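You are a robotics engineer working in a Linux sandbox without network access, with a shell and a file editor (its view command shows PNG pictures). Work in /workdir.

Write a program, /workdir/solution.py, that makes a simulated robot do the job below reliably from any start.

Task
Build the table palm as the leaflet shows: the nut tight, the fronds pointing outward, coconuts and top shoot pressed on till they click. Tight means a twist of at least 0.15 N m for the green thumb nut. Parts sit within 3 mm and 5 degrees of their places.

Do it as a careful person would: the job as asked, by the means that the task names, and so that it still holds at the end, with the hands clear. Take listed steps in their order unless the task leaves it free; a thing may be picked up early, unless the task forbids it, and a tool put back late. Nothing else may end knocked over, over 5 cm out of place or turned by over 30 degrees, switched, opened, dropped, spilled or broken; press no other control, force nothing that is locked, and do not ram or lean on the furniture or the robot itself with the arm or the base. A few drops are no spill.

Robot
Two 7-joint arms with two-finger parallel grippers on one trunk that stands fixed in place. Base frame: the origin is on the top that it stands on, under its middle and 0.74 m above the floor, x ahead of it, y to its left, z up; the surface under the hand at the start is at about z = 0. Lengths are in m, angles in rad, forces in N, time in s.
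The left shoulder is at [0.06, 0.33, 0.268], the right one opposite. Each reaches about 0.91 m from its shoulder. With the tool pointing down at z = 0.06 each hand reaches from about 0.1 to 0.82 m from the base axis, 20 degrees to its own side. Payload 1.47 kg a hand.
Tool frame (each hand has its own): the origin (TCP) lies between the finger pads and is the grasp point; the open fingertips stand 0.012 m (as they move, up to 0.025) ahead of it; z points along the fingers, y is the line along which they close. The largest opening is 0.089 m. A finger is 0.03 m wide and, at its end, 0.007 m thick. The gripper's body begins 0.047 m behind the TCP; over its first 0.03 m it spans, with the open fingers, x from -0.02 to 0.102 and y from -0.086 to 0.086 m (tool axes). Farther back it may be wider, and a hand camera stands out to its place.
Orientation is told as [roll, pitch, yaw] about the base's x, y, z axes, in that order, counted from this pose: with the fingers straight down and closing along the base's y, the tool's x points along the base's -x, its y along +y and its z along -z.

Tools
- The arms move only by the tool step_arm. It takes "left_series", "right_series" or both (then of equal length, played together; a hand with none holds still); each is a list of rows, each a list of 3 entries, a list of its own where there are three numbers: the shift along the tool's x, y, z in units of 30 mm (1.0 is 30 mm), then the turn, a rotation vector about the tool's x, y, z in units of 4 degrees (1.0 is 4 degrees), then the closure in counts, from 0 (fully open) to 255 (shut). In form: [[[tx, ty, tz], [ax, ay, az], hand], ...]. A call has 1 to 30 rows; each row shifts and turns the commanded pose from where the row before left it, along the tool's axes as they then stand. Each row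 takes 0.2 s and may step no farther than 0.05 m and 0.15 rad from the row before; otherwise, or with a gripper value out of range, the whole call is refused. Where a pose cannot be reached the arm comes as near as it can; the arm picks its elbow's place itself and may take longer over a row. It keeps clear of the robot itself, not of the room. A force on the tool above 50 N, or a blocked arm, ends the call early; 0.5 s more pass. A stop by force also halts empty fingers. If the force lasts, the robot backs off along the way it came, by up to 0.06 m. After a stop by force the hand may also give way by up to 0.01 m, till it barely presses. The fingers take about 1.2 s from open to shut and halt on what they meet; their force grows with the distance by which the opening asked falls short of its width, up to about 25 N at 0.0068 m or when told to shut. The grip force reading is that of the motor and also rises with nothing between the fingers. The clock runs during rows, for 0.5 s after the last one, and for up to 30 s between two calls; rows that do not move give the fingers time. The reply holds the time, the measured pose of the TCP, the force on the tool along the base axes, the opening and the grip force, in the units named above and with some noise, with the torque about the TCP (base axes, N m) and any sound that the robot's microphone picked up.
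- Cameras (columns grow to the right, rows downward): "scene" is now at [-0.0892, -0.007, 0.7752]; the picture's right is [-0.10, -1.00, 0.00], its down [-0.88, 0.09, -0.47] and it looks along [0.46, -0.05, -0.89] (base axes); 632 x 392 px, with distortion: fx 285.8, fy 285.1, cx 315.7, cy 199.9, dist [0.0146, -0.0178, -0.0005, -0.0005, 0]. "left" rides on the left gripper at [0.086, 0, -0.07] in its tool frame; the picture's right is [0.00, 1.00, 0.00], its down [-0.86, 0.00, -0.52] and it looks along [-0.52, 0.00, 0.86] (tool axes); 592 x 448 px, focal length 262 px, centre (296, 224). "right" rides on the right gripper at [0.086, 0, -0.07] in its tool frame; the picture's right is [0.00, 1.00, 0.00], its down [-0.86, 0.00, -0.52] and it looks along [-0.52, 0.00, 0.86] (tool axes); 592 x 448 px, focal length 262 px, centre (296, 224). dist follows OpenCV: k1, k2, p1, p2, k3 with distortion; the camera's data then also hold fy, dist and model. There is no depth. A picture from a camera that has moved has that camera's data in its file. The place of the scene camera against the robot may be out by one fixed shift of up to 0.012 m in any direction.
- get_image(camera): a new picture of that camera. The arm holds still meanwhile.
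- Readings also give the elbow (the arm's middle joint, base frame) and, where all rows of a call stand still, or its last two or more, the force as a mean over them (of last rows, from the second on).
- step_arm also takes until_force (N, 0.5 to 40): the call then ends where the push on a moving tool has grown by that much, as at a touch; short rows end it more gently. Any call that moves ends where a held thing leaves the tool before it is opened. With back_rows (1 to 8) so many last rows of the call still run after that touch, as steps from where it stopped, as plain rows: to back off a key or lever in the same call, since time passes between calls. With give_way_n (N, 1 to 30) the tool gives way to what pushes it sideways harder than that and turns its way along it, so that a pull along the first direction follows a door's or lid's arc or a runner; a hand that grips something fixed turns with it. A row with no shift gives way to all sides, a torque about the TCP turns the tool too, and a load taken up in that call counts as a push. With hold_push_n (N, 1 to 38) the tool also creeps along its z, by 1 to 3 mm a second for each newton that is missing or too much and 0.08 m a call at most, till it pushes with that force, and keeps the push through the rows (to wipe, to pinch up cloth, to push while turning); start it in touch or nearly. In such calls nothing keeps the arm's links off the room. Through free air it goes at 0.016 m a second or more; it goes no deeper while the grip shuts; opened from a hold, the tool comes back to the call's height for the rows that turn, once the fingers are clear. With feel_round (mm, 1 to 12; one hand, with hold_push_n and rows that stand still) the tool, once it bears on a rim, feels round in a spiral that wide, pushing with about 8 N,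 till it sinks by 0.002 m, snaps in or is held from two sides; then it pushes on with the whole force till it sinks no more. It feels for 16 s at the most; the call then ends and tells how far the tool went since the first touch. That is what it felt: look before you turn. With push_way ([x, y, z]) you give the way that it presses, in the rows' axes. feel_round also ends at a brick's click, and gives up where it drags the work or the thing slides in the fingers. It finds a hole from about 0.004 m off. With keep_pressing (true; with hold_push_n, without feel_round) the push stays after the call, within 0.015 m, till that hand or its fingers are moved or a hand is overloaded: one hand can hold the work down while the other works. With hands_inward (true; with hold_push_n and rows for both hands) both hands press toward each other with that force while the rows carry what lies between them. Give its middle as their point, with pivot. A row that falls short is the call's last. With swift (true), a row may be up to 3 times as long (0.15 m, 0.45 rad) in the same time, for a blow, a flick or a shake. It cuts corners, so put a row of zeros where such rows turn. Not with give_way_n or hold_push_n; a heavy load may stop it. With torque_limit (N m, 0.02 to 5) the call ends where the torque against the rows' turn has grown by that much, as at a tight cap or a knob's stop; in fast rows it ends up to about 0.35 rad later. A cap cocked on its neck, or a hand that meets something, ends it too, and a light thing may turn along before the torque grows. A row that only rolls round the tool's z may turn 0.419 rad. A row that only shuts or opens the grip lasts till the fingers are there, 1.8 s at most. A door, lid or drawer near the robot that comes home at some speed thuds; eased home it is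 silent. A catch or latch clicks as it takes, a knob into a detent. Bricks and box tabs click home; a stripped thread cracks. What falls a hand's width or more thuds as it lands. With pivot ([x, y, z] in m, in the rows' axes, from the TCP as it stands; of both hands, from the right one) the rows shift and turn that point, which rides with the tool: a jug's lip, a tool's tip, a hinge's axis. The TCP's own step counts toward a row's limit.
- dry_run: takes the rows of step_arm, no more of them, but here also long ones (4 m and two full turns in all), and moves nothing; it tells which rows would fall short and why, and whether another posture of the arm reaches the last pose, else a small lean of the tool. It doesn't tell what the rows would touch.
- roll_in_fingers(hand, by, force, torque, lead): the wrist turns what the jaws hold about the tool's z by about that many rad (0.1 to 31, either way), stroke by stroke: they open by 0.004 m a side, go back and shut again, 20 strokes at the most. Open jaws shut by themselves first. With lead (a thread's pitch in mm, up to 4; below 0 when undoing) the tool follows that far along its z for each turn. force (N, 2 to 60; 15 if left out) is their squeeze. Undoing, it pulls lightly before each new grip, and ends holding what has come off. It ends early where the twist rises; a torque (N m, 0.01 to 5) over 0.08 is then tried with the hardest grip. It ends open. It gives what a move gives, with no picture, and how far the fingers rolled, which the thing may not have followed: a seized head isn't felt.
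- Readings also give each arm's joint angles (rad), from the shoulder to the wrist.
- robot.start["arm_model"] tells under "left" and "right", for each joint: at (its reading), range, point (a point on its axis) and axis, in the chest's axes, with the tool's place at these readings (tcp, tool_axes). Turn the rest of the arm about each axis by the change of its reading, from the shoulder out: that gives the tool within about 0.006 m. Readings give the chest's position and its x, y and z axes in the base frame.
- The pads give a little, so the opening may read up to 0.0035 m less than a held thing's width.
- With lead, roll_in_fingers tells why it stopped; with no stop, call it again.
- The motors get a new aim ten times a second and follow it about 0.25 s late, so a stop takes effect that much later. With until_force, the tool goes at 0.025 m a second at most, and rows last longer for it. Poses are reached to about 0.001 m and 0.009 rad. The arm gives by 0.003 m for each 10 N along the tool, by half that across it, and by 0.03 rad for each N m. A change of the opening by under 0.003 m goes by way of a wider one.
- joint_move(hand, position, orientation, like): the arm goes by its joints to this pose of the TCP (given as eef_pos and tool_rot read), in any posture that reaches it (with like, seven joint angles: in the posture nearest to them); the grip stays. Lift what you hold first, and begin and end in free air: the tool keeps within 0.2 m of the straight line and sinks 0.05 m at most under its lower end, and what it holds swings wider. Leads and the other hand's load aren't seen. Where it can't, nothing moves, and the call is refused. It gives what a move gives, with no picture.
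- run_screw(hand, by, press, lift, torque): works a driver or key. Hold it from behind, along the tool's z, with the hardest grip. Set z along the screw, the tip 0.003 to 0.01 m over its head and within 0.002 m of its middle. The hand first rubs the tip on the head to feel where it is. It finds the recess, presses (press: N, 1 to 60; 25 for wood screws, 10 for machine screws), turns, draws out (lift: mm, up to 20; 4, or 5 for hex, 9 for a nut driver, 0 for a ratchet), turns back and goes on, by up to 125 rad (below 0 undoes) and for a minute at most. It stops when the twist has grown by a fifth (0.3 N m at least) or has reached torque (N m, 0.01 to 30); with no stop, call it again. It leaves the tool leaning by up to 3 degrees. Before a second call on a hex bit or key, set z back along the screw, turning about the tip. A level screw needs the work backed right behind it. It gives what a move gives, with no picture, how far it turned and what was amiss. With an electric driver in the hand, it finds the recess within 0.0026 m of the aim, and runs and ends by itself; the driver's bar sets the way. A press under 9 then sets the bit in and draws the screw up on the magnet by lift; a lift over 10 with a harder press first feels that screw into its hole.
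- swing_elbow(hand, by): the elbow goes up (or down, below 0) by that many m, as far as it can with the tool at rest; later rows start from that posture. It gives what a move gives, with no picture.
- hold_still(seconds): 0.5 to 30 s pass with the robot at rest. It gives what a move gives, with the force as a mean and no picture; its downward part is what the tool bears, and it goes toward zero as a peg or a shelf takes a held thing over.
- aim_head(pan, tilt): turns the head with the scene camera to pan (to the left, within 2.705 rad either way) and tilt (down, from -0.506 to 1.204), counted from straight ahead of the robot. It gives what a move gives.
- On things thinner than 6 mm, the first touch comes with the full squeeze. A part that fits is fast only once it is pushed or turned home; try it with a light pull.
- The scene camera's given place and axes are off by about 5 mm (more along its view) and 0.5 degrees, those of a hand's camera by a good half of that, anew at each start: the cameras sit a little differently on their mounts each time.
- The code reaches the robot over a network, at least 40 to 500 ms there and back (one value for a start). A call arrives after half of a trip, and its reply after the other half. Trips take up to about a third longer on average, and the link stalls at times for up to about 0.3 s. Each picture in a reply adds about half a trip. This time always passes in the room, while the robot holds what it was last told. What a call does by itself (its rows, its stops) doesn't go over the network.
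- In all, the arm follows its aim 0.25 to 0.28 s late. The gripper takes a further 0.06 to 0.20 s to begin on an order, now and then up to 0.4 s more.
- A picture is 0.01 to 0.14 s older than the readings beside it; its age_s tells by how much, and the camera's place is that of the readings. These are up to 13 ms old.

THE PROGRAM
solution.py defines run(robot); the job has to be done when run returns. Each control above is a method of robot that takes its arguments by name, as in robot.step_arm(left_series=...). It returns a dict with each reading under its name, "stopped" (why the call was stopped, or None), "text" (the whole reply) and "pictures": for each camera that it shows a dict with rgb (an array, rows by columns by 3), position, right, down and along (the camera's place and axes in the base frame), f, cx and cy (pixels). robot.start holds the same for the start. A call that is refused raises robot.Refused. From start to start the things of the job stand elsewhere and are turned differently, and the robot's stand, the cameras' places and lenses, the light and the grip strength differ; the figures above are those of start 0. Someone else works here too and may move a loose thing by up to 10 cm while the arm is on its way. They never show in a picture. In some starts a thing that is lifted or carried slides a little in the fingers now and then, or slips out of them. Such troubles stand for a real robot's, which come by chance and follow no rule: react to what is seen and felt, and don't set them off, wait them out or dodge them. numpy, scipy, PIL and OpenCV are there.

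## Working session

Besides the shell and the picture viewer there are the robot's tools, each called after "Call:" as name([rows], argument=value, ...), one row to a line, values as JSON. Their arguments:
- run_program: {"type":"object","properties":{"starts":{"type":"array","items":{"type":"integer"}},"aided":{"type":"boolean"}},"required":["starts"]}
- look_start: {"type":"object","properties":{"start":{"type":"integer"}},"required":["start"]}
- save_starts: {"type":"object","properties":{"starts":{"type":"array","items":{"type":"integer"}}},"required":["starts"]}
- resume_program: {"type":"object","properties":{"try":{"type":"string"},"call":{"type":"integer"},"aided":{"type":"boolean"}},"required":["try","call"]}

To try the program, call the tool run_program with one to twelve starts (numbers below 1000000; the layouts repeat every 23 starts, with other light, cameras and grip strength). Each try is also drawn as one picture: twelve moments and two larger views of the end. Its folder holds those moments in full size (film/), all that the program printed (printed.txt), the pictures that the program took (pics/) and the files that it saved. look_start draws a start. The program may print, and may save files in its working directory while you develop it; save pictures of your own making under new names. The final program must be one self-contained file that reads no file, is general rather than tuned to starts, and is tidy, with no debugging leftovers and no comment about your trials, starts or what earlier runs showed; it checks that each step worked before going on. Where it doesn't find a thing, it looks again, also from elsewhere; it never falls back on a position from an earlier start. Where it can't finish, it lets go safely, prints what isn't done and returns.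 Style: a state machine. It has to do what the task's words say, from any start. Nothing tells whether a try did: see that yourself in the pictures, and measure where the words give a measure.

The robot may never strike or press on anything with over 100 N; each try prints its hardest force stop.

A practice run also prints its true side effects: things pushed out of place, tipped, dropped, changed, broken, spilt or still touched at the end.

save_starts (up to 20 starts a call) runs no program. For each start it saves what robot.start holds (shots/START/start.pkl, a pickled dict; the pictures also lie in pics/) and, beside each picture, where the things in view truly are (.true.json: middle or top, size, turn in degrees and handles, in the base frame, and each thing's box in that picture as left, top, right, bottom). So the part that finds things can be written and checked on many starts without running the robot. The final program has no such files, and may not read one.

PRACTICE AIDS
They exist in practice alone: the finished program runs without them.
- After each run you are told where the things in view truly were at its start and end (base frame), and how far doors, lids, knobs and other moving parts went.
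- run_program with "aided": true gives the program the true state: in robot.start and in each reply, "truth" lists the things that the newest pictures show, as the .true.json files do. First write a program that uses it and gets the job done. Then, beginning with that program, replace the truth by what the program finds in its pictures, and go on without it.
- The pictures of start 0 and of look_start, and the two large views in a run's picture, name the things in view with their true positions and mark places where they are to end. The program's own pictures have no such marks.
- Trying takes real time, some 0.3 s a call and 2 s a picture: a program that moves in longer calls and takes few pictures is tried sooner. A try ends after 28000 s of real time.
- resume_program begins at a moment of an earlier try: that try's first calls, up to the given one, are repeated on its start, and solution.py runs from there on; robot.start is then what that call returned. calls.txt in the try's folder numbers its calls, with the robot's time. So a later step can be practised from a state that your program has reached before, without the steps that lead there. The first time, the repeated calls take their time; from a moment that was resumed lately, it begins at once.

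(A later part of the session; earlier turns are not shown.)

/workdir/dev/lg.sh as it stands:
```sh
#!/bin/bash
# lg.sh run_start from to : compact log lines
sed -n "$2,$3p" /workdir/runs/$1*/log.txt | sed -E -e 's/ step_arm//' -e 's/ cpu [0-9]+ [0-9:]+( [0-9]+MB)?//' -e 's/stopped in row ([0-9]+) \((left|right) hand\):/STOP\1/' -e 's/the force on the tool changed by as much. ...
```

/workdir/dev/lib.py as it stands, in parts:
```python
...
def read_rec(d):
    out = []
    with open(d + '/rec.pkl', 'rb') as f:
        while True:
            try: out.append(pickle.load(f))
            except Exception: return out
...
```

```bash
cd /workdir/dev; export OMP_NUM_THREADS=1 OPENBLAS_NUM_THREADS=1; python3 - <<'E'
from lib import *
import glob
res={}
for d in glob.glob('/workdir/runs/025_start14[0459]'):
    C=read_rec(d)
    for n,(name,k,r) in enumerate(C):
        if name=='step_arm' and not r['stopped']:
            for h in ('left','right'):
                rows=k.get(h+'_series')
                if rows and h+'_mean force' in r and r[h+'_eef_pos'][2]>0.3:
                    still=0
                    for row in rows[::-1]:
                        if max(np.abs(row[0]).max(),np.abs(row[1]).max())<1e-6: still+=1
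                        else: break
                    res.setdefault(still,[]).append(r[h+'_mean force'])
                    keys=[x for x in r if 'mean' in x]
for s in sorted(res): print(s,len(res[s]),np.std(res[s],0).round(3),np.mean(res[s],0).round(3))
print(keys)
E
cat src/k_hold.py; cat src/i_find.py | sed -n 1,160p
```

```text
1 23 [0.329 0.314 0.181] [-0.027  0.097  0.038]
2 214 [0.345 0.299 0.212] [0.037 0.062 0.035]
3 9 [0.302 0.231 0.178] [ 0.049 -0.028  0.076]
4 7 [0.149 0.24  0.107] [-0.033 -0.047  0.094]
5 5 [0.184 0.216 0.238] [-0.096  0.158  0.306]
6 1 [0. 0. 0.] [ 0.16 -0.17 -0.28]
15 1 [0. 0. 0.] [-0.07 -0.16  0.11]
['left_mean force', 'right_mean force']


# ---------------------------------------------------------------- a part in the fingers, a part in its seat

IN_FINGERS = (0.003, 0.0007, 0.003, 0.02, 0.1, 0.02)
MISREAD_AT_MOST = np.array([0, 0, 4.5 * MM, 5 * DEG, 5 * DEG, 5 * DEG])
SLIDES = [np.array([x * MM, 0, z * MM, 0, tilt * DEG, 0]) for x, z, tilt in grid((-4, 0, 4), (-6, 0, 6), (-12, 0, 12))]
IN_SEAT = (0.002, 0.002, 0.003, 0.03, 0.03, 0.1)
WIDE_REACH = (8, 5, 3, 2, 1.5)
PRESENT = 0.15


def watch_hold(shape, hold, view):
    """Brings a hold up to date from a picture of the part in the fingers.

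    One picture tells little of distance and tilt, so these are read against the first picture of the hold."""
    known = view.tool @ inverse(hold.pose) @ shift(*hold.centre)
    sight, across = unit(known[:3, 3] - view.eye), view.tool[:3, 1]
    axes = np.c_[np.cross(across, sight), across, sight]
    to_base = np.kron(np.eye(2), axes)

    def moved(change):
        return nudged(known, to_base @ change) @ shift(*-hold.centre)

    def fitted(change):
        pose = refine(shape, moved(change), [view], IN_FINGERS, pivot=hold.centre, axes=axes)
        return merit(shape, pose, [view]), difference(pose @ shift(*hold.centre), known) @ to_base

    misread = np.zeros(6) if hold.misread is None else hold.misread
    unmoved = merit(shape, moved(misread), [view])
    score, change = fitted(misread)
    if 0 < unmoved and score < max(0.6 * hold.merit, 0.2):
        best = max((fitted(misread + slide) for slide in SLIDES), key=first)
        score, change = best if best[0] > max(score + 0.2, 0.75 * hold.merit) else (score, change)
    dev_show("hand %.2f/%.2f" % (score, unmoved), [view], Part(shape, moved(change)))  #D
    change = (change - misread) * (score > PRESENT and unmoved > 0)
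    log("in hand %.2f/%.2f/%.2f" % (score, unmoved, hold.merit), (change * np.repeat([1000, 1 / DEG], 3)).round(1))  #D
    if hold.misread is None:
        hold.misread, hold.merit = change * (np.abs(change) < MISREAD_AT_MOST), score
        change = change - hold.misread
    elif score < unmoved + 0.08 or (abs(change[0]) < 0.8 * MM and abs(change[4]) < 2 * DEG):
        change = np.clip(change, -0.8 * MM, 0.8 * MM) * (1, 1, 0, 0, 0, 0)
    hold.pose = inverse(moved(change)) @ view.tool


def sighting(part, views):
    """The pose in which the pictures show a part that should be in its seat, or None if they don't show it."""
    pose = refine(part.shape, part.pose, views, IN_SEAT, WIDE_REACH)
    score = merit(part.shape, pose, views)
    log("sighting %s %.2f" % (part.shape.name, score), (difference(pose @ shift(*part.shape.middle), part.pose @ shift(*part.shape.middle)) * np.repeat([1000, 1 / DEG], 3)).round(1))  #D
    dev_show("seat %.2f" % score, views, Part(part.shape, pose))  #D
    return pose if score > PRESENT else None


def in_place(part, pose):
    """Whether a sighted pose agrees with the part's seat. A part on the rod may have moved with the whole palm."""
    if pose is None:
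        return False
    root = np.array([0, 0, 0.015])
    offset = (carry(pose, root) - carry(part.pose, root)) * ((0.4, 0.4, 1) if part.shape in STACKED else 1)
    askew = spin(inverse(part.pose) @ pose) * (1, 1, part.shape is FROND)
    return norm(offset) < 4 * MM and norm(askew) < 8 * DEG

# ---------------------------------------------------------------- finding the parts

LIKELY, SURE = 0.25, 0.58
LYING = np.array([0.004, 0.004, 0.0012, 0.012, 0.012, 0.15])
ON_TABLE = np.array([0.003, 0.003, 1e-6, 1e-6, 1e-6, 0.1])
PROPPED = np.array([0.005, 0.005, 0.004, 0.2, 0.2, 0.15])


def leeway(shape):
    return PROPPED if shape is FROND else LYING


def merit(shape, pose, views):
    """How well the better of these pictures bear a pose out; the others may have something in the way."""
    maps = [evidence(shape, pose, view.coarse(pose[:3, 3]), 4) for view in views]
    scores = sorted((scores[3:6, 3:6].max() - 0.7 * np.quantile(scores, 0.3) for scores in maps), reverse=True)
    return float(np.mean(scores[:max(2, (2 * len(scores) + 2) // 3)]))


def best_shift(shape, pose, view, radius):
    """The pose shifted level, by up to about `radius`, to where a picture bears it out best; and how well."""
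    middle = carry(pose, shape.middle)
    view = view.coarse(middle)
    reach = int(np.clip(radius * view.focal / norm(view.eye - middle), 3, 40))
    scores = evidence(shape, pose, view, reach, 60)
    offset = np.array(np.unravel_index(scores.argmax(), scores.shape)[::-1]) - reach
    return scores.max(), shift(*view.on_level(view.project(middle) + offset, middle[2]) - middle) @ pose


def search(shape, place, views, radius, rests=slice(None), level=0.0):
    """The merit and pose of the best fit that lies within `radius` of a place. The first picture guides the search."""
    guesses, ground = [], shift(*place[:2], level)
    for lies in shape.lies[rests]:
        guesses += sorted((best_shift(shape, ground @ lie, views[0], radius) for lie in lies), key=first)[-2:]
    least = max(0.28, 0.8 * max(map(first, guesses), default=0))
    coarse = [view.coarse(ground[:3, 3]) for view in views]
    poses = [refine(shape, pose, coarse, leeway(shape), (3, 2, 1.5))
             for score, pose in sorted(guesses, key=first)[-5:] if score > least]
    return max([(merit(shape, pose, views), pose) for pose in poses], key=first, default=(-np.inf, None))


def sighted_near(part, views):
    """The merit and pose of a part near where it is thought to be, on the table or not.

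    Jagged edges can hold a fit fast in the wrong place, so it is also tried from a little aside."""
    shape, coarse = part.shape, [view.coarse(part.middle) for view in views]
    pose = refine(shape, part.pose, views, PROPPED)
    score, pose = max(search(shape, part.middle, views, 0.015), (merit(shape, pose, views) - 0.05, pose), key=first)
    for _ in range(3):
        fits = [refine(shape, shift(*way) @ pose, coarse, PROPPED, (4, 3, 2, 1.5))
                for way in 5 * MM * np.r_[np.eye(3), -np.eye(3)]]
        best = max(((merit(shape, fit, views), fit) for fit in fits), key=first)
        if best[0] < score + 0.04:
            break
        score, pose = best
    return score, pose


def likely_places(shape, scans):
    """Places where the scans saw something low of the shape's colour, the clearest first."""
    seen = np.zeros(MAP_CELLS, np.float32)
    for scan in scans:
        low = (scan.points[:, 2] > scan.level + 0.007) & (scan.points[:, 2] < 0.06)
        own = np.zeros(MAP_CELLS, np.float32)
        np.maximum.at(own, cells(scan.points[low]), shape.likeness(hue(scan.colours[low])))
        seen += own
    width = 0.009 if shape in (FROND, BASE) else max(0.4 * shape.radius, 0.006)
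    seen = np.sqrt(seen)
    if shape is BASE:
        distance = np.hypot(*np.mgrid[-18:19, -18:19]) * CELL
        rim, inside = np.abs(distance - 0.062) < 0.006, distance < 0.046
        seen = cv2.filter2D(seen, -1, rim / rim.sum() - inside / inside.sum())
    seen = cv2.GaussianBlur(seen, (0, 0), 1 if shape is BASE else width / CELL)
    peaks = np.argwhere((seen == widened(seen, 2 * width)) & (seen > 0.16))
    return [MAP_CORNER + (peak + 0.5) * CELL for peak in sorted(peaks, key=lambda peak: -seen[tuple(peak)])]


def clearest_views(views, place, radius, relief, count=5):
    """The pictures that show all of a place, near and with nothing in the way."""
    target = np.r_[place[:2], 0.015]
    views = [view for view in views if view.local(target)[2] > 0.05
             and view.shows(view.project(circle(radius, 0.015, 8, place))).all()]
    if not views:
        return []
    eyes = np.array([view.eye for view in views])
    costs = norm(eyes - target) + 0.1 * angle_between(eyes - target, (0, 0, 1))
    costs += 1.0 * ~relief.open_sight(eyes, target + (0, 0, 0.02), radius)
    chosen = []
    while len(chosen) < count and costs.min() < 1.0:
        best = costs.argmin()
        chosen.append(views[best])
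        costs += 0.1 * (norm(eyes - eyes[best]) < 0.1)
        costs[best] = np.inf
    return chosen


def overlap(one, other):
    """Whether two parts would take up the same room."""
    if norm(one.middle[:2] - other.middle[:2]) > one.shape.radius + other.shape.radius:
        return False
    masks = one.footprint, other.footprint
    return (masks[0] & masks[1]).sum() > 0.4 * min(mask.sum() for mask in masks)


def hemmed_in(part, relief):
    """How much of the table round a part is covered: what looks like a part on or in another thing is none."""
    own = np.uint8(part.footprint)
    round_it = widened(own, 0.02) > widened(own, 0.008)
    return np.mean(np.maximum(relief.heights, relief.columns)[round_it] > 0.009)


def find_parts(scans, wanted, known, relief):
    """Parts in these scans besides the known ones: as many of each shape as `wanted`, and two runners-up."""
    views, fits, found = [view for scan in scans for view in scan.views], [], []
    for rests in (slice(1), slice(1, None)):
        for shape in wanted:
            for place in likely_places(shape, scans)[:12 if shape is BASE else 200]:
                sure = [part for part in found if part.score > SURE]
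                if sum(part.shape is shape for part in sure) == wanted[shape] and rests.start:
                    break
                if any(norm(part.middle[:2] - place) < part.shape.radius and part.footprint[cells(place)]
                       for part in known + sure):
                    continue
                clearest = clearest_views(views, place, min(shape.radius, 0.065), relief)
                radius = {BASE: 0.012, FROND: 0.026}.get(shape, 0.01 + 0.55 * shape.radius)
                score, pose = search(shape, place, clearest, radius, rests) if clearest else (0, None)
                if score > LIKELY:
                    fits.append(Part(shape, grounded(shape, pose), score=score))
                    fits[-1].score -= 0.3 * max(hemmed_in(fits[-1], relief) - 0.15, 0)
                    found = best_of(fits, wanted, known)
    find_parts.fits = fits  #D
    return found + best_of(fits, dict.fromkeys(wanted, 2), known + found)


def grounded(shape, pose):
    """The pose, set on the table if it is nearly there."""
    lowest = carry(pose, shape.corners)[:, 2].min()
    return shift(z=-lowest) @ pose if lowest < 2 * MM else pose


def best_of(fits, wanted, known):
    """The best fits that leave each other room, no more of a shape than wanted."""
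    chosen = []
    for part in sorted(fits, key=lambda fit: -fit.score):
        lacking = wanted.get(part.shape, 0) - sum(other.shape is part.shape for other in chosen)
        if lacking > 0 and not any(overlap(part, other) for other in known + chosen):
            chosen.append(part)
    return chosen


def settled(shape, pose, views):
    """The pose as the full pictures give it. A part that lies as it would on the bare table is laid exactly so."""
    pose = refine(shape, pose, views, np.maximum(leeway(shape), [0, 0, 0.003, 0.05, 0.05, 0]), (3, 2, 1.5))
    if (shape is not FROND and abs(pose[2, 2]) > np.cos(6 * DEG)
            and abs(carry(pose, shape.corners)[:, 2].min()) < 3.5 * MM):
        lie = shape.resting(UPRIGHT if pose[2, 2] > 0 else UPSIDE_DOWN)
        pose = shift(*carry(pose, shape.middle)[:2]) @ turn(z=heading(pose[:, 0]) - heading(lie[:, 0])) @ lie
        pose = refine(shape, pose, views, ON_TABLE, (2, 1.5))
    return pose
```

```bash
cd /workdir/dev; for s in 140 144 145 148 149 151 141 143; do echo "== $s"; grep -n -B40 TROUBLE /workdir/runs/025_start$s/log.txt | grep -E 'TROUBLE|== (take|bring|enter|seat|put|hand)' | sed -E 's/ cpu.*//' | grep -B1 TROUBLE | grep -v '^--' | paste - - | head -4; done
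```

```text
== 140
799-== take frond  call 637	813:!! TROUBLE Setback('the part did not come up')
890-== seat frond  call 729	897:!! TROUBLE Setback('the part did not go in')
915-== seat frond  call 740	922:!! TROUBLE Setback('the part did not go in')
945-== take frond  call 763	958:!! TROUBLE Setback('the part did not come up')
== 144
667-== take frond  call 540	680:!! TROUBLE Setback('the part did not come up')
810-== seat frond  call 672	817:!! TROUBLE Setback('the part did not go in')
1053-== enter frond  call 894	1079:!! TROUBLE Setback('the part did not go in')
1152:!! TROUBLE Setback('the part did not go in')	
== 145
919-== take top shoot  call 705	927:!! TROUBLE Setback('the grip failed')
== 148
199-== take medium ring  call 182	214:!! TROUBLE Setback('the part did not come up')
== 149
== 151
59-== take large ring  call 79	72:!! TROUBLE Setback('the part did not come up')
540-== take crown  call 451	553:!! TROUBLE Setback('the grip failed')
840-== take frond  call 688	849:!! TROUBLE Setback('the grip failed')
978-== take frond  call 783	987:!! TROUBLE Setback('the grip failed')
== 141
846-== seat frond  call 642	860:!! TROUBLE Setback('no way to take the frond')
868:!! TROUBLE Setback('no way to take the frond')	876:!! TROUBLE Setback('no way to take the frond')
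884:!! TROUBLE Setback('no way to take the frond')	892:!! TROUBLE Setback('no way to take the frond')
900:!! TROUBLE Setback('no way to take the frond')	908:!! TROUBLE Setback('no way to take the frond')
== 143
906-== take frond  call 709	911:!! TROUBLE Setback('no way there')
919-== take frond  call 725	924:!! TROUBLE Setback('no way there')
932-== take frond  call 744	937:!! TROUBLE Setback('no way there')
945-== take frond  call 763	950:!! TROUBLE Setback('no way there')
```

```bash
cd /workdir/dev; ./lg.sh 025_start140 799 990 150 | grep -vE '== (choose|recover|plan)|refit|joint_move' | cut -c1-135
```

```text
== take frond call 637
step take:l 7.9 c165/0 > hand over:r 6.4 a32/-10 > mount:r 2.0 a32/-10 open 20 at [735. 261. 40.] tool [156. -9. -22.] out [0.0066 0.01
 #638 1125.1 l n1 [0.663 0.3035 0.0861] F[0.0 -0.2 0.3] M[-0.03 0.03 -0.02] g0.0200/0 
 #640 1132.0 l n30 [0.4788 0.2986 0.2369] F[0.9 0.5 0.1] M[0.01 0.01 0.01] g0.0200/0 
 #641 1136.6 l n19 [0.738 0.2748 0.0792] F[0.3 0.3 0.1] M[0.04 -0.01 0.0] g0.0200/0 
hover 0.46
 #643 1139.7 {uf: 5} l n10 [0.7331 0.2639 0.0474] F[0.2 -0.3 -0.1] M[0.02 -0.01 -0.01] g0.0200/0 
 #644 1141.0 {uf: 5} l n3 [0.7314 0.2634 0.0423] F[-0.1 0.2 0.0] M[0.01 0.02 0.01] g0.0200/0 
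 #645 1142.5 l n1 [0.7315 0.2634 0.0423] F[0.3 -0.7 0.7] M[-0.01 0.04 0.0] g0.0059/20 
 #646 1143.5 l n1 [0.7314 0.2633 0.0424] F[-0.4 0.1 0.9] M[-0.01 0.01 0.0] g0.0059/19 
gap 5.9 of 5.8 [-0.1 0.2 -0.5 0.5 -1.7 -1.3]
in hand 0.33/0.32/0.00 [-0.1 0.1 0.2 -0.1 0.9 0.1]
 #648 1145.5 l n5 [0.7381 0.2773 0.0796] F[0.1 -0.3 0.5] M[0.02 0.02 -0.01] g0.0000/17 
!! TROUBLE Setback('the part did not come up')
 #649 1146.4 l n2 [0.738 0.2773 0.0795] F[0.4 -0.3 0.0] M[-0.02 -0.02 0.0] g0.0000/16 STOP1 the held thing left the tool; the comman 
 #650 1147.7 l n1 [0.738 0.2773 0.0794] F[-0.3 0.0 -0.6] M[0.04 -0.01 0.0] g0.0129/0 
 #651 1149.0 l n3 [0.7402 0.2808 0.0911] F[0.0 0.0 0.4] M[0.01 0.02 0.03] g0.0129/0 
 #652 1150.7 l n5 [0.7442 0.29 0.1165] F[0.6 0.1 -0.9] M[0.0 0.02 0.01] g0.0129/0 
== seek frond call 652
 #654 1157.7 l n30 [0.7088 0.2012 0.208] F[-0.5 0.0 0.2] M[-0.02 0.0 -0.02] g0.0129/0 
 #657 1159.8 l n4 [0.7 0.1508 0.2099] F[0.1 -0.6 0.2] M[-0.05 -0.02 -0.01] g0.0129/0 
 #660 1162.0 l n5 [0.6596 0.2094 0.2087] F[-0.1 -0.4 1.0] M[0.0 0.0 -0.01] g0.0129/0 
 #663 1170.9 l n26 [0.6969 0.4143 0.1698] F[-0.4 -0.2 0.2] M[0.01 0.0 -0.03] g0.0129/0 
 #666 1173.0 l n4 [0.7043 0.366 0.1706] F[-0.3 -0.2 -0.7] M[0.02 0.0 0.01] g0.0129/0 
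 #669 1175.2 l n5 [0.6461 0.4064 0.1705] F[0.2 0.2 0.0] M[0.02 0.0 0.0] g0.0129/0 
 #672 1183.1 l n10 [0.4766 0.3872 0.4015] F[0.6 -0.5 -0.6] M[0.02 -0.01 0.01] g0.0129/0 
 #675 1189.7 l n11 [0.6389 0.1733 0.1714] F[0.1 0.6 0.4] M[-0.01 0.03 0.02] g0.0129/0 
 #678 1191.8 l n4 [0.6267 0.124 0.1703] F[0.3 0.9 -0.2] M[-0.02 0.04 0.0] g0.0129/0 
 #681 1194.0 l n5 [0.5897 0.1875 0.1707] F[-0.4 -0.4 0.8] M[0.04 0.01 -0.03] g0.0129/0 
found frond 0.3 [689. 282. 9.] tilt 67
== locate frond call 682
 #684 1207.5 l n13 [0.6766 0.2726 0.0814] F[0.0 0.3 0.6] M[-0.02 0.0 0.0] g0.0129/0 
 #687 1211.4 l n13 [0.6267 0.2188 0.0563] F[0.8 0.2 -0.1] M[0.03 0.02 0.05] g0.0129/0 
locate 0.64 survey 0.30
== take frond call 688
step take:l 7.9 c165/0 > hand over:r 6.4 a32/-10 > mount:r 2.0 a32/-10 open 20 at [741. 265. 41.] tool [160. -9. -23.] out [0.0057 0.01
 #689 1214.9 l n1 [0.6267 0.2188 0.0562] F[0.7 1.2 0.0] M[-0.01 -0.01 -0.02] g0.0200/0 
 #691 1222.0 l n30 [0.6428 0.2894 0.1625] F[1.0 0.1 0.0] M[0.03 0.01 -0.02] g0.0200/0 
 #692 1223.9 l n6 [0.7425 0.2792 0.0827] F[0.5 0.5 0.3] M[0.01 -0.03 -0.02] g0.0200/0 
hover 0.47
 #694 1227.0 {uf: 5} l n10 [0.7382 0.2675 0.0459] F[-0.3 0.1 -1.0] M[-0.02 0.01 -0.02] g0.0200/0 
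 #695 1228.3 {uf: 5} l n3 [0.7374 0.2674 0.0431] F[-0.3 1.0 0.2] M[0.01 0.01 -0.03] g0.0200/0 
 #696 1230.1 l n1 [0.7373 0.2674 0.0432] F[-0.3 -1.2 0.8] M[-0.01 0.04 0.01] g0.0061/20 
 #697 1231.0 l n1 [0.7373 0.2674 0.0432] F[0.0 -0.9 -0.3] M[-0.05 0.01 0.01] g0.0061/19 
gap 6.1 of 5.8 [ 0.3 1. -0.2 -3. -0.3 6.9]
in hand 0.32/0.33/0.00 [ 0.1 0.2 0.2 0.1 0.8 -0.1]
 #699 1233.0 l n5 [0.7417 0.2825 0.0821] F[-0.6 -0.1 -1.1] M[0.03 -0.03 -0.03] g0.0061/19 
== proceed frond call 699
step hand over:r 6.4 a32/-10 > mount:r 2.0 a32/-10 open 20 at [400. 3. 302.] tool [-90. -82. -0.] out [ 0. -0.0396 0.0059]
== hand_over frond call 699
 #701 1239.8 l n26 [0.402 0.0037 0.2996] F[-0.1 0.0 -0.4] M[-0.02 -0.02 -0.01] g0.0061/20 
in hand 0.22/0.23/0.32 [ 0.1 -0.2 0.1 0.1 -0.1 0.1]
 #703 1241.4 {uf: 5} l n3 [0.4007 0.0043 0.2994] F[0.8 -1.0 -1.0] M[0.01 0.01 -0.01] g0.0061/19 
 #704 1242.8 {uf: 5} l n3 [0.3998 0.006 0.2981] F[0.1 -0.1 1.0] M[0.02 0.0 -0.01] g0.0061/19 
 #705 1244.8 r n1 [0.2168 -0.762 0.4006] F[0.2 0.2 0.3] M[-0.02 -0.02 -0.03] g0.0201/0 
 #708 1252.4 r n17 [0.3986 -0.1552 0.3009] F[0.6 0.2 0.0] M[-0.04 0.0 0.02] g0.0201/0 
 #710 1256.6 {uf: 5} r n9 [0.399 -0.0893 0.2905] F[0.3 -0.3 0.0] M[-0.01 -0.01 -0.03] g0.0201/0 
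meet 0.00 [ 0. -0.6 -0.3 0.2 0.1 -0. ]
 #712 1259.7 {uf: 5} r n10 [0.3994 -0.0531 0.2842] F[0.7 -0.4 0.5] M[0.01 0.02 -0.04] g0.0201/0 
 #713 1261.0 {uf: 5} r n3 [0.399 -0.0497 0.2854] F[0.7 -0.5 0.2] M[0.01 0.01 0.04] g0.0201/0 
 #714 1262.5 r n1 [0.3994 -0.0498 0.2853] F[1.7 -0.1 0.0] M[0.0 0.05 -0.02] g0.0063/19 
 #715 1263.4 r n1 [0.3994 -0.0497 0.2853] F[1.5 0.0 0.4] M[-0.02 0.03 -0.09] g0.0063/19 
gap 6.3 of 5.8 [-0.8 -0.6 1.4 -3.1 -2.6 0.3]
 #716 1264.8 l n1 [0.3995 0.0059 0.2981] F[0.2 0.0 0.0] M[-0.02 -0.01 -0.03] g0.0200/0 
 #717 1266.5 l n5 [0.3996 0.0463 0.3039] F[0.5 0.3 0.3] M[0.0 0.02 0.02] g0.0200/0 
 #718 1268.0 l n4 [0.3985 0.1155 0.3134] F[0.0 1.0 0.5] M[-0.02 -0.01 -0.03] g0.0200/0 
 #720 1272.2 l n16 [0.4796 0.3308 0.4015] F[-0.2 0.3 -0.3] M[0.0 0.0 -0.03] g0.0200/0 
in hand 0.41/0.39/0.00 [-0.4 -0.1 -0.9 0.4 -0.3 -0. ]
== proceed frond call 722
step mount:r 2.7 a32/-10 open 20 at [519. 248. 152.] tool [-2. 32. -0.] out None
== bring frond call 722
 #724 1282.8 r n30 [0.5144 0.2493 0.2447] F[0.5 -0.1 -0.1] M[0.03 0.03 0.0] g0.0063/19 
 #725 1283.8 r n1 [0.5143 0.2493 0.245] F[-0.8 -0.1 -0.6] M[0.04 0.03 -0.02] g0.0063/20 
in hand 0.55/0.53/0.41 [ 0.7 -0.5 0.5 0.2 0. 0.3]
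target 0.69/0.72 [ 0.7 -1.3 0. -0. -0. 0.7]
 #727 1286.5 {uf: 5} r n7 [0.5146 0.2482 0.2247] F[0.8 -1.1 0.3] M[-0.04 -0.02 0.02] g0.0063/20 
 #728 1287.8 {uf: 5} r n3 [0.5126 0.2474 0.2237] F[0.1 -0.2 -0.1] M[0.01 -0.01 -0.02] g0.0063/19 
== enter frond call 728
over seat [-0.6 -0.6 16.9 -2.5 1.6 3.8]
 #729 1291.1 {uf: 4} r n13 [0.5137 0.2477 0.2068] F[1.4 0.3 0.6] M[0.03 -0.06 -0.01] g0.0063/20 
 sunk [ 0.5 -0.1 0. 2.6 1.4 2. ]
entered at peck 0 [0. 0.]
== seat frond call 729
 #730 1293.0 {uf: 4} r n6 [0.5135 0.2474 0.2055] F[1.9 1.0 2.4] M[0.0 -0.09 0.06] g0.0063/20 
 sunk [ 0.5 -0.2 -1.2 5. -1.7 1.6]
 #731 1295.1 {uf: 10} r n7 [0.5136 0.2481 0.2056] F[-2.3 -3.8 10.4] M[-0.13 0.01 0.0] g0.0063/20 
 sunk [ 0.6 0.5 -1.1 5. -1.7 3.6]
== back_out frond call 731
 #732 1297.8 r n10 [0.5125 0.2475 0.241] F[-0.3 -0.4 0.7] M[0.03 -0.01 0.01] g0.0063/19 
!! TROUBLE Setback('the part did not go in')
 #733 1298.9 r n2 [0.5125 0.2475 0.2408] F[0.0 -0.4 -0.1] M[0.0 -0.02 0.04] g0.0063/19 
== proceed frond call 733
step mount:r 6.1 a32/-10 open 20 at [519. 248. 152.] tool [-2. 32. -0.] out None
== bring frond call 733
 #735 1300.9 r n5 [0.5139 0.2489 0.251] F[-0.6 -0.7 1.3] M[0.03 0.0 -0.01] g0.0063/19 
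in hand 0.53/0.51/0.41 [-0. 0. 0.3 -0. -0. 0.2]
target 0.66/0.57 [ 0.7 -1.3 -0. 0. -0. 0.9]
 #737 1303.4 {uf: 5} r n7 [0.5144 0.248 0.2256] F[0.0 0.1 0.3] M[0.02 -0.01 -0.04] g0.0063/20 
 #738 1304.8 {uf: 5} r n3 [0.5115 0.2482 0.2231] F[0.5 0.3 -0.3] M[0.0 -0.01 -0.01] g0.0063/19 
== enter frond call 738
over seat [-1.3 0.7 16.3 4. -5.6 3. ]
 #739 1307.2 {uf: 4} r n12 [0.5126 0.2487 0.2165] F[0.3 -0.6 0.9] M[-0.02 -0.03 -0.03] g0.0063/20 STOP9 the force on the tool changed b
 sunk [-0.1 1.1 9.7 3.1 -7.6 3.5]
 #740 1309.5 {uf: 9} r n8 [0.513 0.248 0.2085] F[2.6 -0.9 1.1] M[0.0 -0.11 0.0] g0.0063/19 
 sunk [ 0.4 0.4 1.7 3.9 -10.6 2.1]
entered at peck 0 [0. 0.]
== seat frond call 740
 #741 1311.6 {uf: 4} r n7 [0.5131 0.2478 0.2056] F[2.1 -1.4 3.6] M[0.01 -0.12 0.01] g0.0063/19 
 sunk [ 0.5 0.4 -1.2 7.2 -10.8 3.2]
 #742 1313.7 {uf: 10} r n7 [0.5131 0.2482 0.2056] F[1.3 -1.6 9.4] M[-0.11 0.02 0.03] g0.0063/20 
 sunk [ 0.5 0.9 -1.2 8.9 -10.8 4.3]
== back_out frond call 742
 #743 1316.4 r n10 [0.5122 0.2476 0.2401] F[0.0 -0.9 0.2] M[0.01 0.0 -0.01] g0.0063/19 
!! TROUBLE Setback('the part did not go in')
 #744 1317.5 r n2 [0.5122 0.2475 0.2398] F[0.8 -0.1 -0.5] M[0.02 0.0 0.0] g0.0063/19 
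== proceed frond call 744
step put down:r 1.2 a32/-10 open 20 at [254. 69. 1.] tool [-20. 20. -0.] out None
== put_down frond call 744
 #746 1322.5 r n19 [0.2563 0.0679 0.0863] F[0.1 0.1 -0.3] M[0.0 -0.02 -0.02] g0.0063/19 
in hand 0.51/0.49/0.41 [ 0. 0.1 0.3 -0.1 0. 0.3]
 #748 1325.0 {uf: 3} r n7 [0.2588 0.0683 0.062] F[0.1 0.3 -0.4] M[0.01 -0.04 -0.01] g0.0063/19 
 #749 1326.3 {uf: 3} r n3 [0.2592 0.0666 0.0579] F[0.4 -0.9 -0.3] M[0.03 -0.03 0.03] g0.0063/19 
 #750 1328.1 {uf: 2} r n6 [0.2592 0.0676 0.0544] F[0.3 1.1 0.4] M[-0.02 0.01 0.07] g0.0063/19 STOP6 the force on the tool changed by as
 #751 1329.8 r n1 [0.2592 0.0676 0.0544] F[-0.3 0.1 0.2] M[-0.05 -0.04 -0.04] g0.0141/0 
 #752 1331.1 r n3 [0.2591 0.0671 0.0667] F[0.3 -0.1 0.7] M[0.0 0.0 0.03] g0.0141/0 
 #753 1332.8 r n5 [0.2591 0.0666 0.0944] F[0.2 -0.6 -0.3] M[0.0 0.05 0.01] g0.0141/0 
== locate frond call 753
 #755 1340.6 r n11 [0.2667 0.0322 0.4025] F[-0.3 0.5 0.7] M[-0.01 -0.02 0.0] g0.0141/0 
 #759 1351.3 l n12 [0.2965 0.0625 0.0861] F[0.4 -0.6 -0.4] M[-0.02 -0.02 -0.01] g0.0200/0 
 #762 1355.6 l n15 [0.3168 0.0585 0.0892] F[0.3 0.0 0.2] M[0.03 0.01 0.0] g0.0200/0 
locate 0.69 survey 0.64
== take frond call 763
step take:l 4.0 b0/0 > mount:l 1.9 b0/0 open 23 at [254. 70. 1.] tool [-20. -12. 0.] out [0. 0. 0.04]
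 #764 1358.7 l n1 [0.3168 0.0584 0.0892] F[0.5 1.2 -0.7] M[0.03 0.01 0.0] g0.0228/0 
 #766 1364.0 l n22 [0.2612 0.0671 0.081] F[-0.2 -0.3 -0.9] M[0.03 0.03 0.0] g0.0228/0 
hover 0.59
 #768 1367.1 {uf: 5} l n10 [0.2616 0.0669 0.0449] F[-0.5 -0.7 0.5] M[0.02 0.01 0.01] g0.0228/0 
 #769 1368.4 {uf: 5} l n3 [0.2616 0.0674 0.0406] F[-0.6 0.0 0.5] M[0.0 0.01 -0.01] g0.0228/0 
 #770 1370.0 l n1 [0.2616 0.0674 0.0405] F[-0.7 0.3 -0.2] M[0.01 0.01 -0.01] g0.0086/20 
 #771 1370.9 l n1 [0.2616 0.0674 0.0405] F[0.7 -0.5 -0.9] M[-0.01 -0.01 -0.01] g0.0086/20 
gap 8.6 of 9.2 [ 0.2 0.7 0.1 4.2 1.7 -0.9]
in hand 0.37/0.36/0.00 [ 0.2 0. 0.5 0.1 -0.4 0.1]
 #773 1372.9 l n5 [0.2631 0.0681 0.0814] F[0.3 0.4 0.3] M[-0.01 -0.03 0.0] g0.0001/16 
!! TROUBLE Setback('the part did not come up')
 #774 1373.8 l n2 [0.2629 0.0682 0.0811] F[1.1 -0.7 0.1] M[-0.01 -0.03 -0.01] g0.0001/16 STOP1 the held thing left the tool; the comman
 #775 1375.1 l n1 [0.2629 0.0681 0.0811] F[-0.1 0.0 -0.2] M[0.01 0.02 -0.01] g0.0162/0 
 #776 1376.4 l n3 [0.263 0.0686 0.093] F[-0.3 0.2 -0.4] M[0.0 -0.04 0.02] g0.0162/0 
 #777 1378.1 l n5 [0.2642 0.0679 0.1218] F[-0.1 -0.9 -0.2] M[0.03 -0.01 0.02] g0.0162/0 
== seek frond call 777
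 #779 1380.3 l n6 [0.2349 0.0834 0.2246] F[-0.2 -0.3 0.2] M[-0.02 0.0 0.01] g0.0162/0 
 #782 1382.3 l n4 [0.195 0.0548 0.2272] F[0.1 -0.2 -0.4] M[-0.02 -0.01 -0.01] g0.0162/0 
 #785 1384.6 l n5 [0.2068 0.1244 0.226] F[-0.1 0.1 0.2] M[0.0 0.02 0.01] g0.0162/0 
found frond 0.76 [293. 50. 8.] tilt 67
== locate frond call 786
 #788 1393.8 l n8 [0.2809 0.061 0.0817] F[0.6 -0.1 0.8] M[0.01 0.0 0.01] g0.0162/0 
 #791 1398.0 l n15 [0.3044 0.0596 0.0803] F[0.9 0.3 0.0] M[-0.01 0.01 0.0] g0.0162/0 
locate 0.69 survey 0.76
== take frond call 792
step take:l 6.3 d-180/0 > hand over:r 4.7 a-32/10 > mount:r 2.1 a-32/10 open 22 at [247. 77. 2.] tool [-61. -4. -23.] out [-0.0139 -0.0
 #793 1401.8 l n1 [0.3044 0.0596 0.0802] F[-0.1 0.2 0.1] M[0.01 0.01 0.02] g0.0222/0 
 #795 1406.0 l n16 [0.2904 0.0434 0.0698] F[0.1 0.0 0.1] M[0.03 -0.01 0.02] g0.0222/0 
hover 0.81
 #797 1409.1 {uf: 5} l n10 [0.3035 0.05 0.0365] F[-0.4 -0.3 -0.1] M[0.02 -0.01 -0.01] g0.0222/0 
 #798 1410.5 {uf: 5} l n3 [0.3055 0.0511 0.0347] F[-0.7 0.5 0.1] M[-0.04 0.04 0.0] g0.0222/0 
 #799 1412.0 l n1 [0.3054 0.0512 0.0348] F[-0.3 -0.2 1.0] M[0.01 0.03 0.01] g0.0092/20 
 #800 1413.0 l n1 [0.3054 0.0512 0.0348] F[0.5 0.8 0.6] M[0.02 0.05 0.0] g0.0092/20 
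gap 9.2 of 8.0 [ 0.4 0.7 1.1 2.1 0.8 -0.9]
in hand 0.53/0.55/0.00 [ 0.5 -0.7 0.2 -0.2 0.1 -0.1]
 #802 1415.0 l n5 [0.2903 0.0439 0.0718] F[0.6 -0.7 -1.1] M[0.01 -0.03 -0.02] g0.0092/20 
== proceed frond call 802
step hand over:r 4.7 a-32/10 > mount:r 2.1 a-32/10 open 20 at [544. -29. 363.] tool [-30. 0. -45.] out [-0.0141 -0.0245 0.0283]
```

```bash
cd /workdir/dev; (./lg.sh 025_start144 795 822 150; echo ....; ./lg.sh 025_start144 1025 1200 150) | grep -vE '== (choose|recover|plan)|refit|joint_move' | grep -vE '^ #[0-9]+ [0-9.]+ [lr] n' | cut -c1-135
```

```text
in hand 0.32/0.35/0.00 [-0.9 -0. -0.6 -0.2 -0.9 0.2]
== proceed frond call 666
step mount:r 1.6 b0/0 open 23 at [342. 91. 152.] tool [44. 0. -0.] out None
== bring frond call 666
in hand 0.31/0.32/0.32 [-0.1 -0. 0.5 0.1 0.1 -0.1]
target 0.76/0.75 [ 2.4 0.8 -0. 0. -0. -0.2]
 #670 1416.4 {uf: 5} r n7 [0.3418 0.0927 0.2107] F[-0.6 -0.6 -0.6] M[-0.02 0.0 -0.01] g0.0089/28 
 #671 1417.9 {uf: 5} r n3 [0.3418 0.0916 0.2083] F[-0.5 -0.5 -0.4] M[-0.01 0.0 0.01] g0.0089/28 
== enter frond call 671
over seat [-0.1 0.3 16.6 -0.5 6.4 -4.9]
 #672 1421.3 {uf: 4} r n12 [0.3424 0.0913 0.1922] F[0.2 0.6 -0.3] M[0.0 0.02 0.0] g0.0089/28 
 sunk [ 0.5 -0. 0.5 -0.5 6.4 -4.9]
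entered at peck 0 [0. 0.]
== seat frond call 672
 #673 1423.4 {uf: 4} r n6 [0.3428 0.092 0.1904] F[0.5 -0.4 2.7] M[0.01 -0.04 -0.01] g0.0084/28 
 sunk [ 1.1 0.8 -1.3 1.5 2.8 -4.9]
 #674 1425.8 {uf: 10} r n7 [0.344 0.0932 0.1896] F[1.0 1.5 9.9] M[0.09 -0.11 0.03] g0.0084/28 
 sunk [ 2.5 2.3 -2.1 9.8 -3.1 -4.9]
== back_out frond call 674
!! TROUBLE Setback('the part did not go in')
== proceed frond call 676
step mount:r 3.7 b0/0 open 23 at [290. 79. 152.] tool [164. -0. 0.] out None
== bring frond call 676
....
in hand 0.00/0.00/0.00 [-0. -0. 0. 0. 0. -0.]
 #870 1783.7 {uf: 5} l n3 [0.3982 0.0109 0.4117] F[-0.6 -0.2 0.5] M[0.0 0.01 -0.03] g0.0059/28 
 #871 1785.2 {uf: 5} l n3 [0.4004 0.0125 0.4116] F[0.1 -0.7 -0.8] M[-0.02 -0.01 -0.03] g0.0059/27 
 #877 1799.8 {uf: 5} r n9 [0.3988 -0.0807 0.4122] F[-0.9 0.1 -0.4] M[0.0 0.02 0.0] g0.0200/0 
meet 0.57 [ 0.4 0.9 1.6 0.5 -0.4 -0. ]
 #879 1803.6 {uf: 5} r n10 [0.4004 -0.0433 0.4032] F[0.0 -0.2 0.6] M[0.0 -0.04 0.0] g0.0200/0 
 #880 1805.1 {uf: 5} r n3 [0.4002 -0.0416 0.4011] F[0.2 -0.2 -0.6] M[0.0 -0.02 0.04] g0.0200/0 
gap 6.0 of 5.8 [ 0. 0.2 -0.2 -0. 1. 0.4]
in hand 0.78/0.70/0.00 [-1.8 -0.1 -0.5 -0.6 0.6 0.2]
== proceed frond call 889
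step mount:r 4.8 a-32/10 open 20 at [298. 49. 152.] tool [ 44. -32. -0.] out None
== bring frond call 889
in hand 0.52/0.45/0.78 [-0.5 -0.2 0.5 0.1 -1.6 0. ]
target 0.41/0.42 [ 0.8 0.5 0. 0. -0. 0. ]
 #893 1832.2 {uf: 5} r n7 [0.3006 0.0503 0.2238] F[-0.2 0.3 0.5] M[0.0 0.02 -0.01] g0.0060/27 
 #894 1833.7 {uf: 5} r n3 [0.3005 0.0504 0.2206] F[-0.5 0.0 0.5] M[0.0 0.01 -0.03] g0.0060/28 
== enter frond call 894
over seat [-0.2 -0.7 16.6 2. 4. -1.1]
 #895 1835.8 {uf: 4} r n12 [0.2998 0.051 0.2156] F[0.4 -0.4 0.1] M[-0.01 -0.06 0.0] g0.0060/27 STOP6 the force on the tool changed by a
 sunk [-1. -0.2 11.6 0.6 5.5 -1.1]
 #896 1837.6 {uf: 9} r n9 [0.3 0.0511 0.2156] F[1.4 0.6 1.5] M[-0.01 0.0 0.02] g0.0060/27 STOP4 the force on the tool changed by as muc
 sunk [-0.7 -0.1 11.6 -0.6 4.3 -0. ]
 #898 1841.3 {uf: 4} r n11 [0.3029 0.052 0.2157] F[-0.1 -0.4 0.3] M[-0.04 0.0 0.03] g0.0060/27 STOP5 the force on the tool changed by a
 sunk [ 2.6 0.9 11.6 1.2 -3.7 -1.4]
 #900 1845.3 {uf: 4} r n12 [0.2986 0.0494 0.2156] F[-0.6 1.0 1.3] M[0.02 -0.01 0.03] g0.0060/27 STOP7 the force on the tool changed by 
 sunk [-2.2 -1.8 11.6 0.6 5.5 -1.1]
 #902 1849.0 {uf: 4} r n12 [0.3008 0.0539 0.2156] F[0.1 0.3 0.2] M[-0.03 0.0 -0.02] g0.0060/27 STOP5 the force on the tool changed by a
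 sunk [ 0.5 2.9 11.5 3.2 -4.6 -1.9]
 #904 1852.8 {uf: 4} r n12 [0.3023 0.0509 0.2154] F[-0.6 -0.1 1.9] M[0.0 -0.01 0.01] g0.0060/27 STOP6 the force on the tool changed by 
 sunk [ 1.6 -0.6 11.4 -6.4 4.3 -1.4]
 #906 1856.4 {uf: 4} r n11 [0.2979 0.0517 0.2158] F[0.0 -0.7 0.1] M[-0.03 -0.02 -0.01] g0.0060/27 STOP5 the force on the tool changed b
 sunk [-2.2 0.7 11.7 4. -6.6 7.6]
 #908 1860.2 {uf: 4} r n11 [0.3015 0.0493 0.2156] F[-0.7 0.1 1.3] M[-0.02 -0.01 0.01] g0.0060/27 STOP6 the force on the tool changed by
 sunk [ 0.6 -2.1 11.6 -4.6 7.3 -3.5]
== back_out frond call 908
!! TROUBLE Setback('the part did not go in')
== proceed frond call 910
step mount:r 6.9 a-32/10 open 20 at [327. 40. 152.] tool [104. -32. -0.] out None
== bring frond call 910
in hand 0.63/0.62/0.78 [-0.9 0.1 -0.2 -0.1 -0.3 -0.1]
target 0.40/0.44 [-0.1 0.7 -0. 0. 0. -0.1]
 #914 1871.3 {uf: 5} r n7 [0.3268 0.0449 0.2233] F[0.7 -0.5 -1.0] M[-0.01 0.04 -0.02] g0.0060/27 
 #915 1872.8 {uf: 5} r n3 [0.3258 0.0444 0.2188] F[0.2 -0.2 0.6] M[-0.04 -0.03 -0.02] g0.0060/27 
== enter frond call 915
over seat [-0. 0.3 15.2 3.8 -0.8 -0.6]
 #916 1874.8 {uf: 4} r n11 [0.3259 0.0447 0.2155] F[0.5 -0.4 1.5] M[-0.03 -0.01 0.01] g0.0060/28 STOP5 the force on the tool changed by
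 sunk [ 0.1 0.6 11.9 3.8 -0.8 -2.6]
 #917 1876.8 {uf: 9} r n9 [0.3256 0.0437 0.2157] F[-0.2 0.6 0.8] M[-0.02 -0.02 0.0] g0.0060/27 STOP5 the force on the tool changed by a
 sunk [ 0.1 -0.3 12.1 5.6 -8.3 -1.8]
 #919 1880.3 {uf: 4} r n11 [0.3255 0.0462 0.2156] F[-0.5 0.0 1.9] M[-0.04 0.02 0.02] g0.0060/27 STOP4 the force on the tool changed by 
 sunk [-0.9 1.6 12. -5.3 10.9 7.9]
 #921 1883.9 {uf: 4} r n11 [0.3258 0.0426 0.2156] F[0.7 -0.9 0.8] M[0.01 0.0 -0.01] g0.0060/27 STOP5 the force on the tool changed by a
 sunk [-0.1 -1.4 12. 5.3 1.3 -0.6]
 #923 1887.8 {uf: 4} r n12 [0.3246 0.0445 0.2156] F[-0.4 0.3 0.0] M[-0.03 0.01 -0.03] g0.0060/28 STOP6 the force on the tool changed by
 sunk [-1. 0. 12. -3.4 -5.2 -3. ]
 #925 1891.4 {uf: 4} r n11 [0.3268 0.046 0.2154] F[-1.2 0.1 0.6] M[-0.05 -0.01 0.0] g0.0060/27 STOP5 the force on the tool changed by a
 sunk [ 0.8 1.5 11.8 -4.2 2.5 -2.8]
 #927 1895.0 {uf: 4} r n11 [0.3261 0.0431 0.2156] F[0.2 0.4 0.3] M[-0.01 0.0 0.02] g0.0060/27 STOP5 the force on the tool changed by as
 sunk [ 0. -0.9 12. 5.9 3.2 -2.7]
 #929 1898.9 {uf: 4} r n12 [0.3265 0.0438 0.2157] F[-0.1 0.8 0.1] M[-0.06 -0.03 0.0] g0.0060/27 STOP6 the force on the tool changed by 
 sunk [ 1. -0.6 12.1 -2. -6.6 7.1]
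 #931 1902.5 {uf: 4} r n11 [0.3233 0.0468 0.2156] F[-0.3 0.3 0.9] M[0.01 -0.01 0.0] g0.0060/27 STOP5 the force on the tool changed by a
 sunk [-2.7 2.4 12. -2.1 2.1 -2.2]
 #933 1906.3 {uf: 4} r n11 [0.3274 0.0474 0.2155] F[-1.0 -0.1 1.1] M[-0.01 0.02 0.01] g0.0060/28 STOP5 the force on the tool changed by
 sunk [ 1.3 3. 11.9 -2.5 3.8 -3.3]
 #935 1909.9 {uf: 4} r n11 [0.3257 0.0416 0.2156] F[-0.1 -0.8 0.3] M[-0.02 -0.01 -0.02] g0.0060/27 STOP5 the force on the tool changed 
 sunk [-0. -2.4 12. 6.4 -2.8 2. ]
 #937 1913.5 {uf: 4} r n11 [0.3269 0.0395 0.2158] F[0.3 0.6 1.0] M[0.01 -0.06 0.01] g0.0060/27 STOP5 the force on the tool changed by a
 sunk [ 1.2 -4.9 12.2 -3. -2.5 2.4]
 #939 1917.2 {uf: 4} r n11 [0.3233 0.0447 0.2156] F[-0.3 -0.1 0.6] M[-0.02 0.0 0.01] g0.0060/27 STOP5 the force on the tool changed by 
 sunk [-2.7 0.5 12. 0.9 2.8 -0.2]
 #941 1921.0 {uf: 4} r n12 [0.3296 0.0449 0.2157] F[-0.2 0.1 0.6] M[0.01 -0.02 -0.01] g0.0060/27 STOP6 the force on the tool changed by
 sunk [ 3.6 0.7 12.1 0.9 2.8 -0.2]
 #943 1924.7 {uf: 4} r n12 [0.324 0.0483 0.2155] F[-0.3 -0.3 0.9] M[0.02 -0.01 0.03] g0.0060/27 STOP5 the force on the tool changed by 
 sunk [-1.6 4.1 11.9 1.9 -5.7 0.1]
 #945 1928.4 {uf: 4} r n11 [0.3272 0.0398 0.2158] F[0.3 0.9 0.8] M[0.0 0.06 -0.02] g0.0060/27 STOP5 the force on the tool changed by as
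 sunk [ 1.1 -4.5 12.2 0.7 3.7 -0.8]
 #947 1932.1 {uf: 4} r n11 [0.3226 0.0459 0.2156] F[0.3 -0.1 0.8] M[0.0 0.01 -0.02] g0.0060/27 STOP5 the force on the tool changed by a
 sunk [-3.5 1.6 12. 0.7 3.7 -0.8]
 #949 1935.7 {uf: 4} r n11 [0.3287 0.0464 0.2157] F[0.1 1.5 0.6] M[0.03 0.0 -0.01] g0.0060/27 STOP5 the force on the tool changed by as
 sunk [ 3.1 1.8 12.1 -5.3 -5.6 1. ]
 #951 1939.2 {uf: 4} r n11 [0.3234 0.0424 0.216] F[-0.8 0.3 0.0] M[-0.01 -0.01 0.01] g0.0060/27 STOP4 the force on the tool changed by 
 sunk [-2.6 -1.7 12.4 2.8 3.3 -0.2]
 #953 1942.9 {uf: 4} r n11 [0.3295 0.0424 0.2158] F[0.6 -0.3 0.2] M[0.02 0.0 0.01] g0.0060/27 STOP5 the force on the tool changed by as
 sunk [ 3.9 -1.7 12.2 2.9 -5.4 0.1]
== back_out frond call 953
!! TROUBLE Setback('the part did not go in')
== proceed frond call 955
step put down:r 1.0 a-32/10 open 20 at [ 370. -191. 1.] tool [ 20. -20. -0.] out None
== put_down frond call 955
in hand 0.77/0.65/0.78 [-2. 0. 1.1 0. 1.5 -0.1]
 #959 1955.1 {uf: 3} r n7 [0.3652 -0.1927 0.0568] F[0.0 0.5 -1.2] M[0.0 -0.04 -0.01] g0.0060/27 
 #960 1956.6 {uf: 3} r n3 [0.3664 -0.193 0.0545] F[0.0 -0.2 0.1] M[0.02 -0.01 -0.01] g0.0060/27 
 #961 1958.0 {uf: 2} r n6 [0.3665 -0.1929 0.0535] F[0.8 -0.3 0.6] M[0.03 0.0 -0.02] g0.0060/27 STOP2 the force on the tool changed by a
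== locate_palm frond call 964
palm 0.55 [ 1.1 0.2 0. -0. -0. -0.1]
== locate frond call 973
locate 0.71 survey 0.45
== take frond call 983
step take:l 5.9 a32/-10 > mount:l 4.5 a32/-10 open 20 at [ 364. -193. 1.] tool [-160. 20. 0.] out [ 0. -0.0001 0.04 ]
hover 0.73
 #989 2018.8 {uf: 5} l n10 [0.3581 -0.196 0.0585] F[-0.1 0.1 -0.3] M[0.03 -0.01 -0.03] g0.0198/0 
 #990 2020.3 {uf: 5} l n3 [0.3591 -0.1968 0.0557] F[-0.1 -0.1 0.3] M[-0.01 -0.02 0.0] g0.0198/0 
gap 5.8 of 5.8 [ 0.9 -0.9 0.9 -2.8 1.2 0.8]
in hand 0.51/0.49/0.00 [-0.1 -0.5 -0.5 0.5 -0.7 0.4]
== proceed frond call 994
step mount:l 4.6 a32/-10 open 20 at [328. 40. 152.] tool [-76. 32. -0.] out None
== bring frond call 994
in hand 0.57/0.56/0.51 [-0.1 -0.3 -0.2 0.4 -0.3 0. ]
target 0.60/0.33 [-1.6 -1.2 0. 0. -0. -0.7]
```

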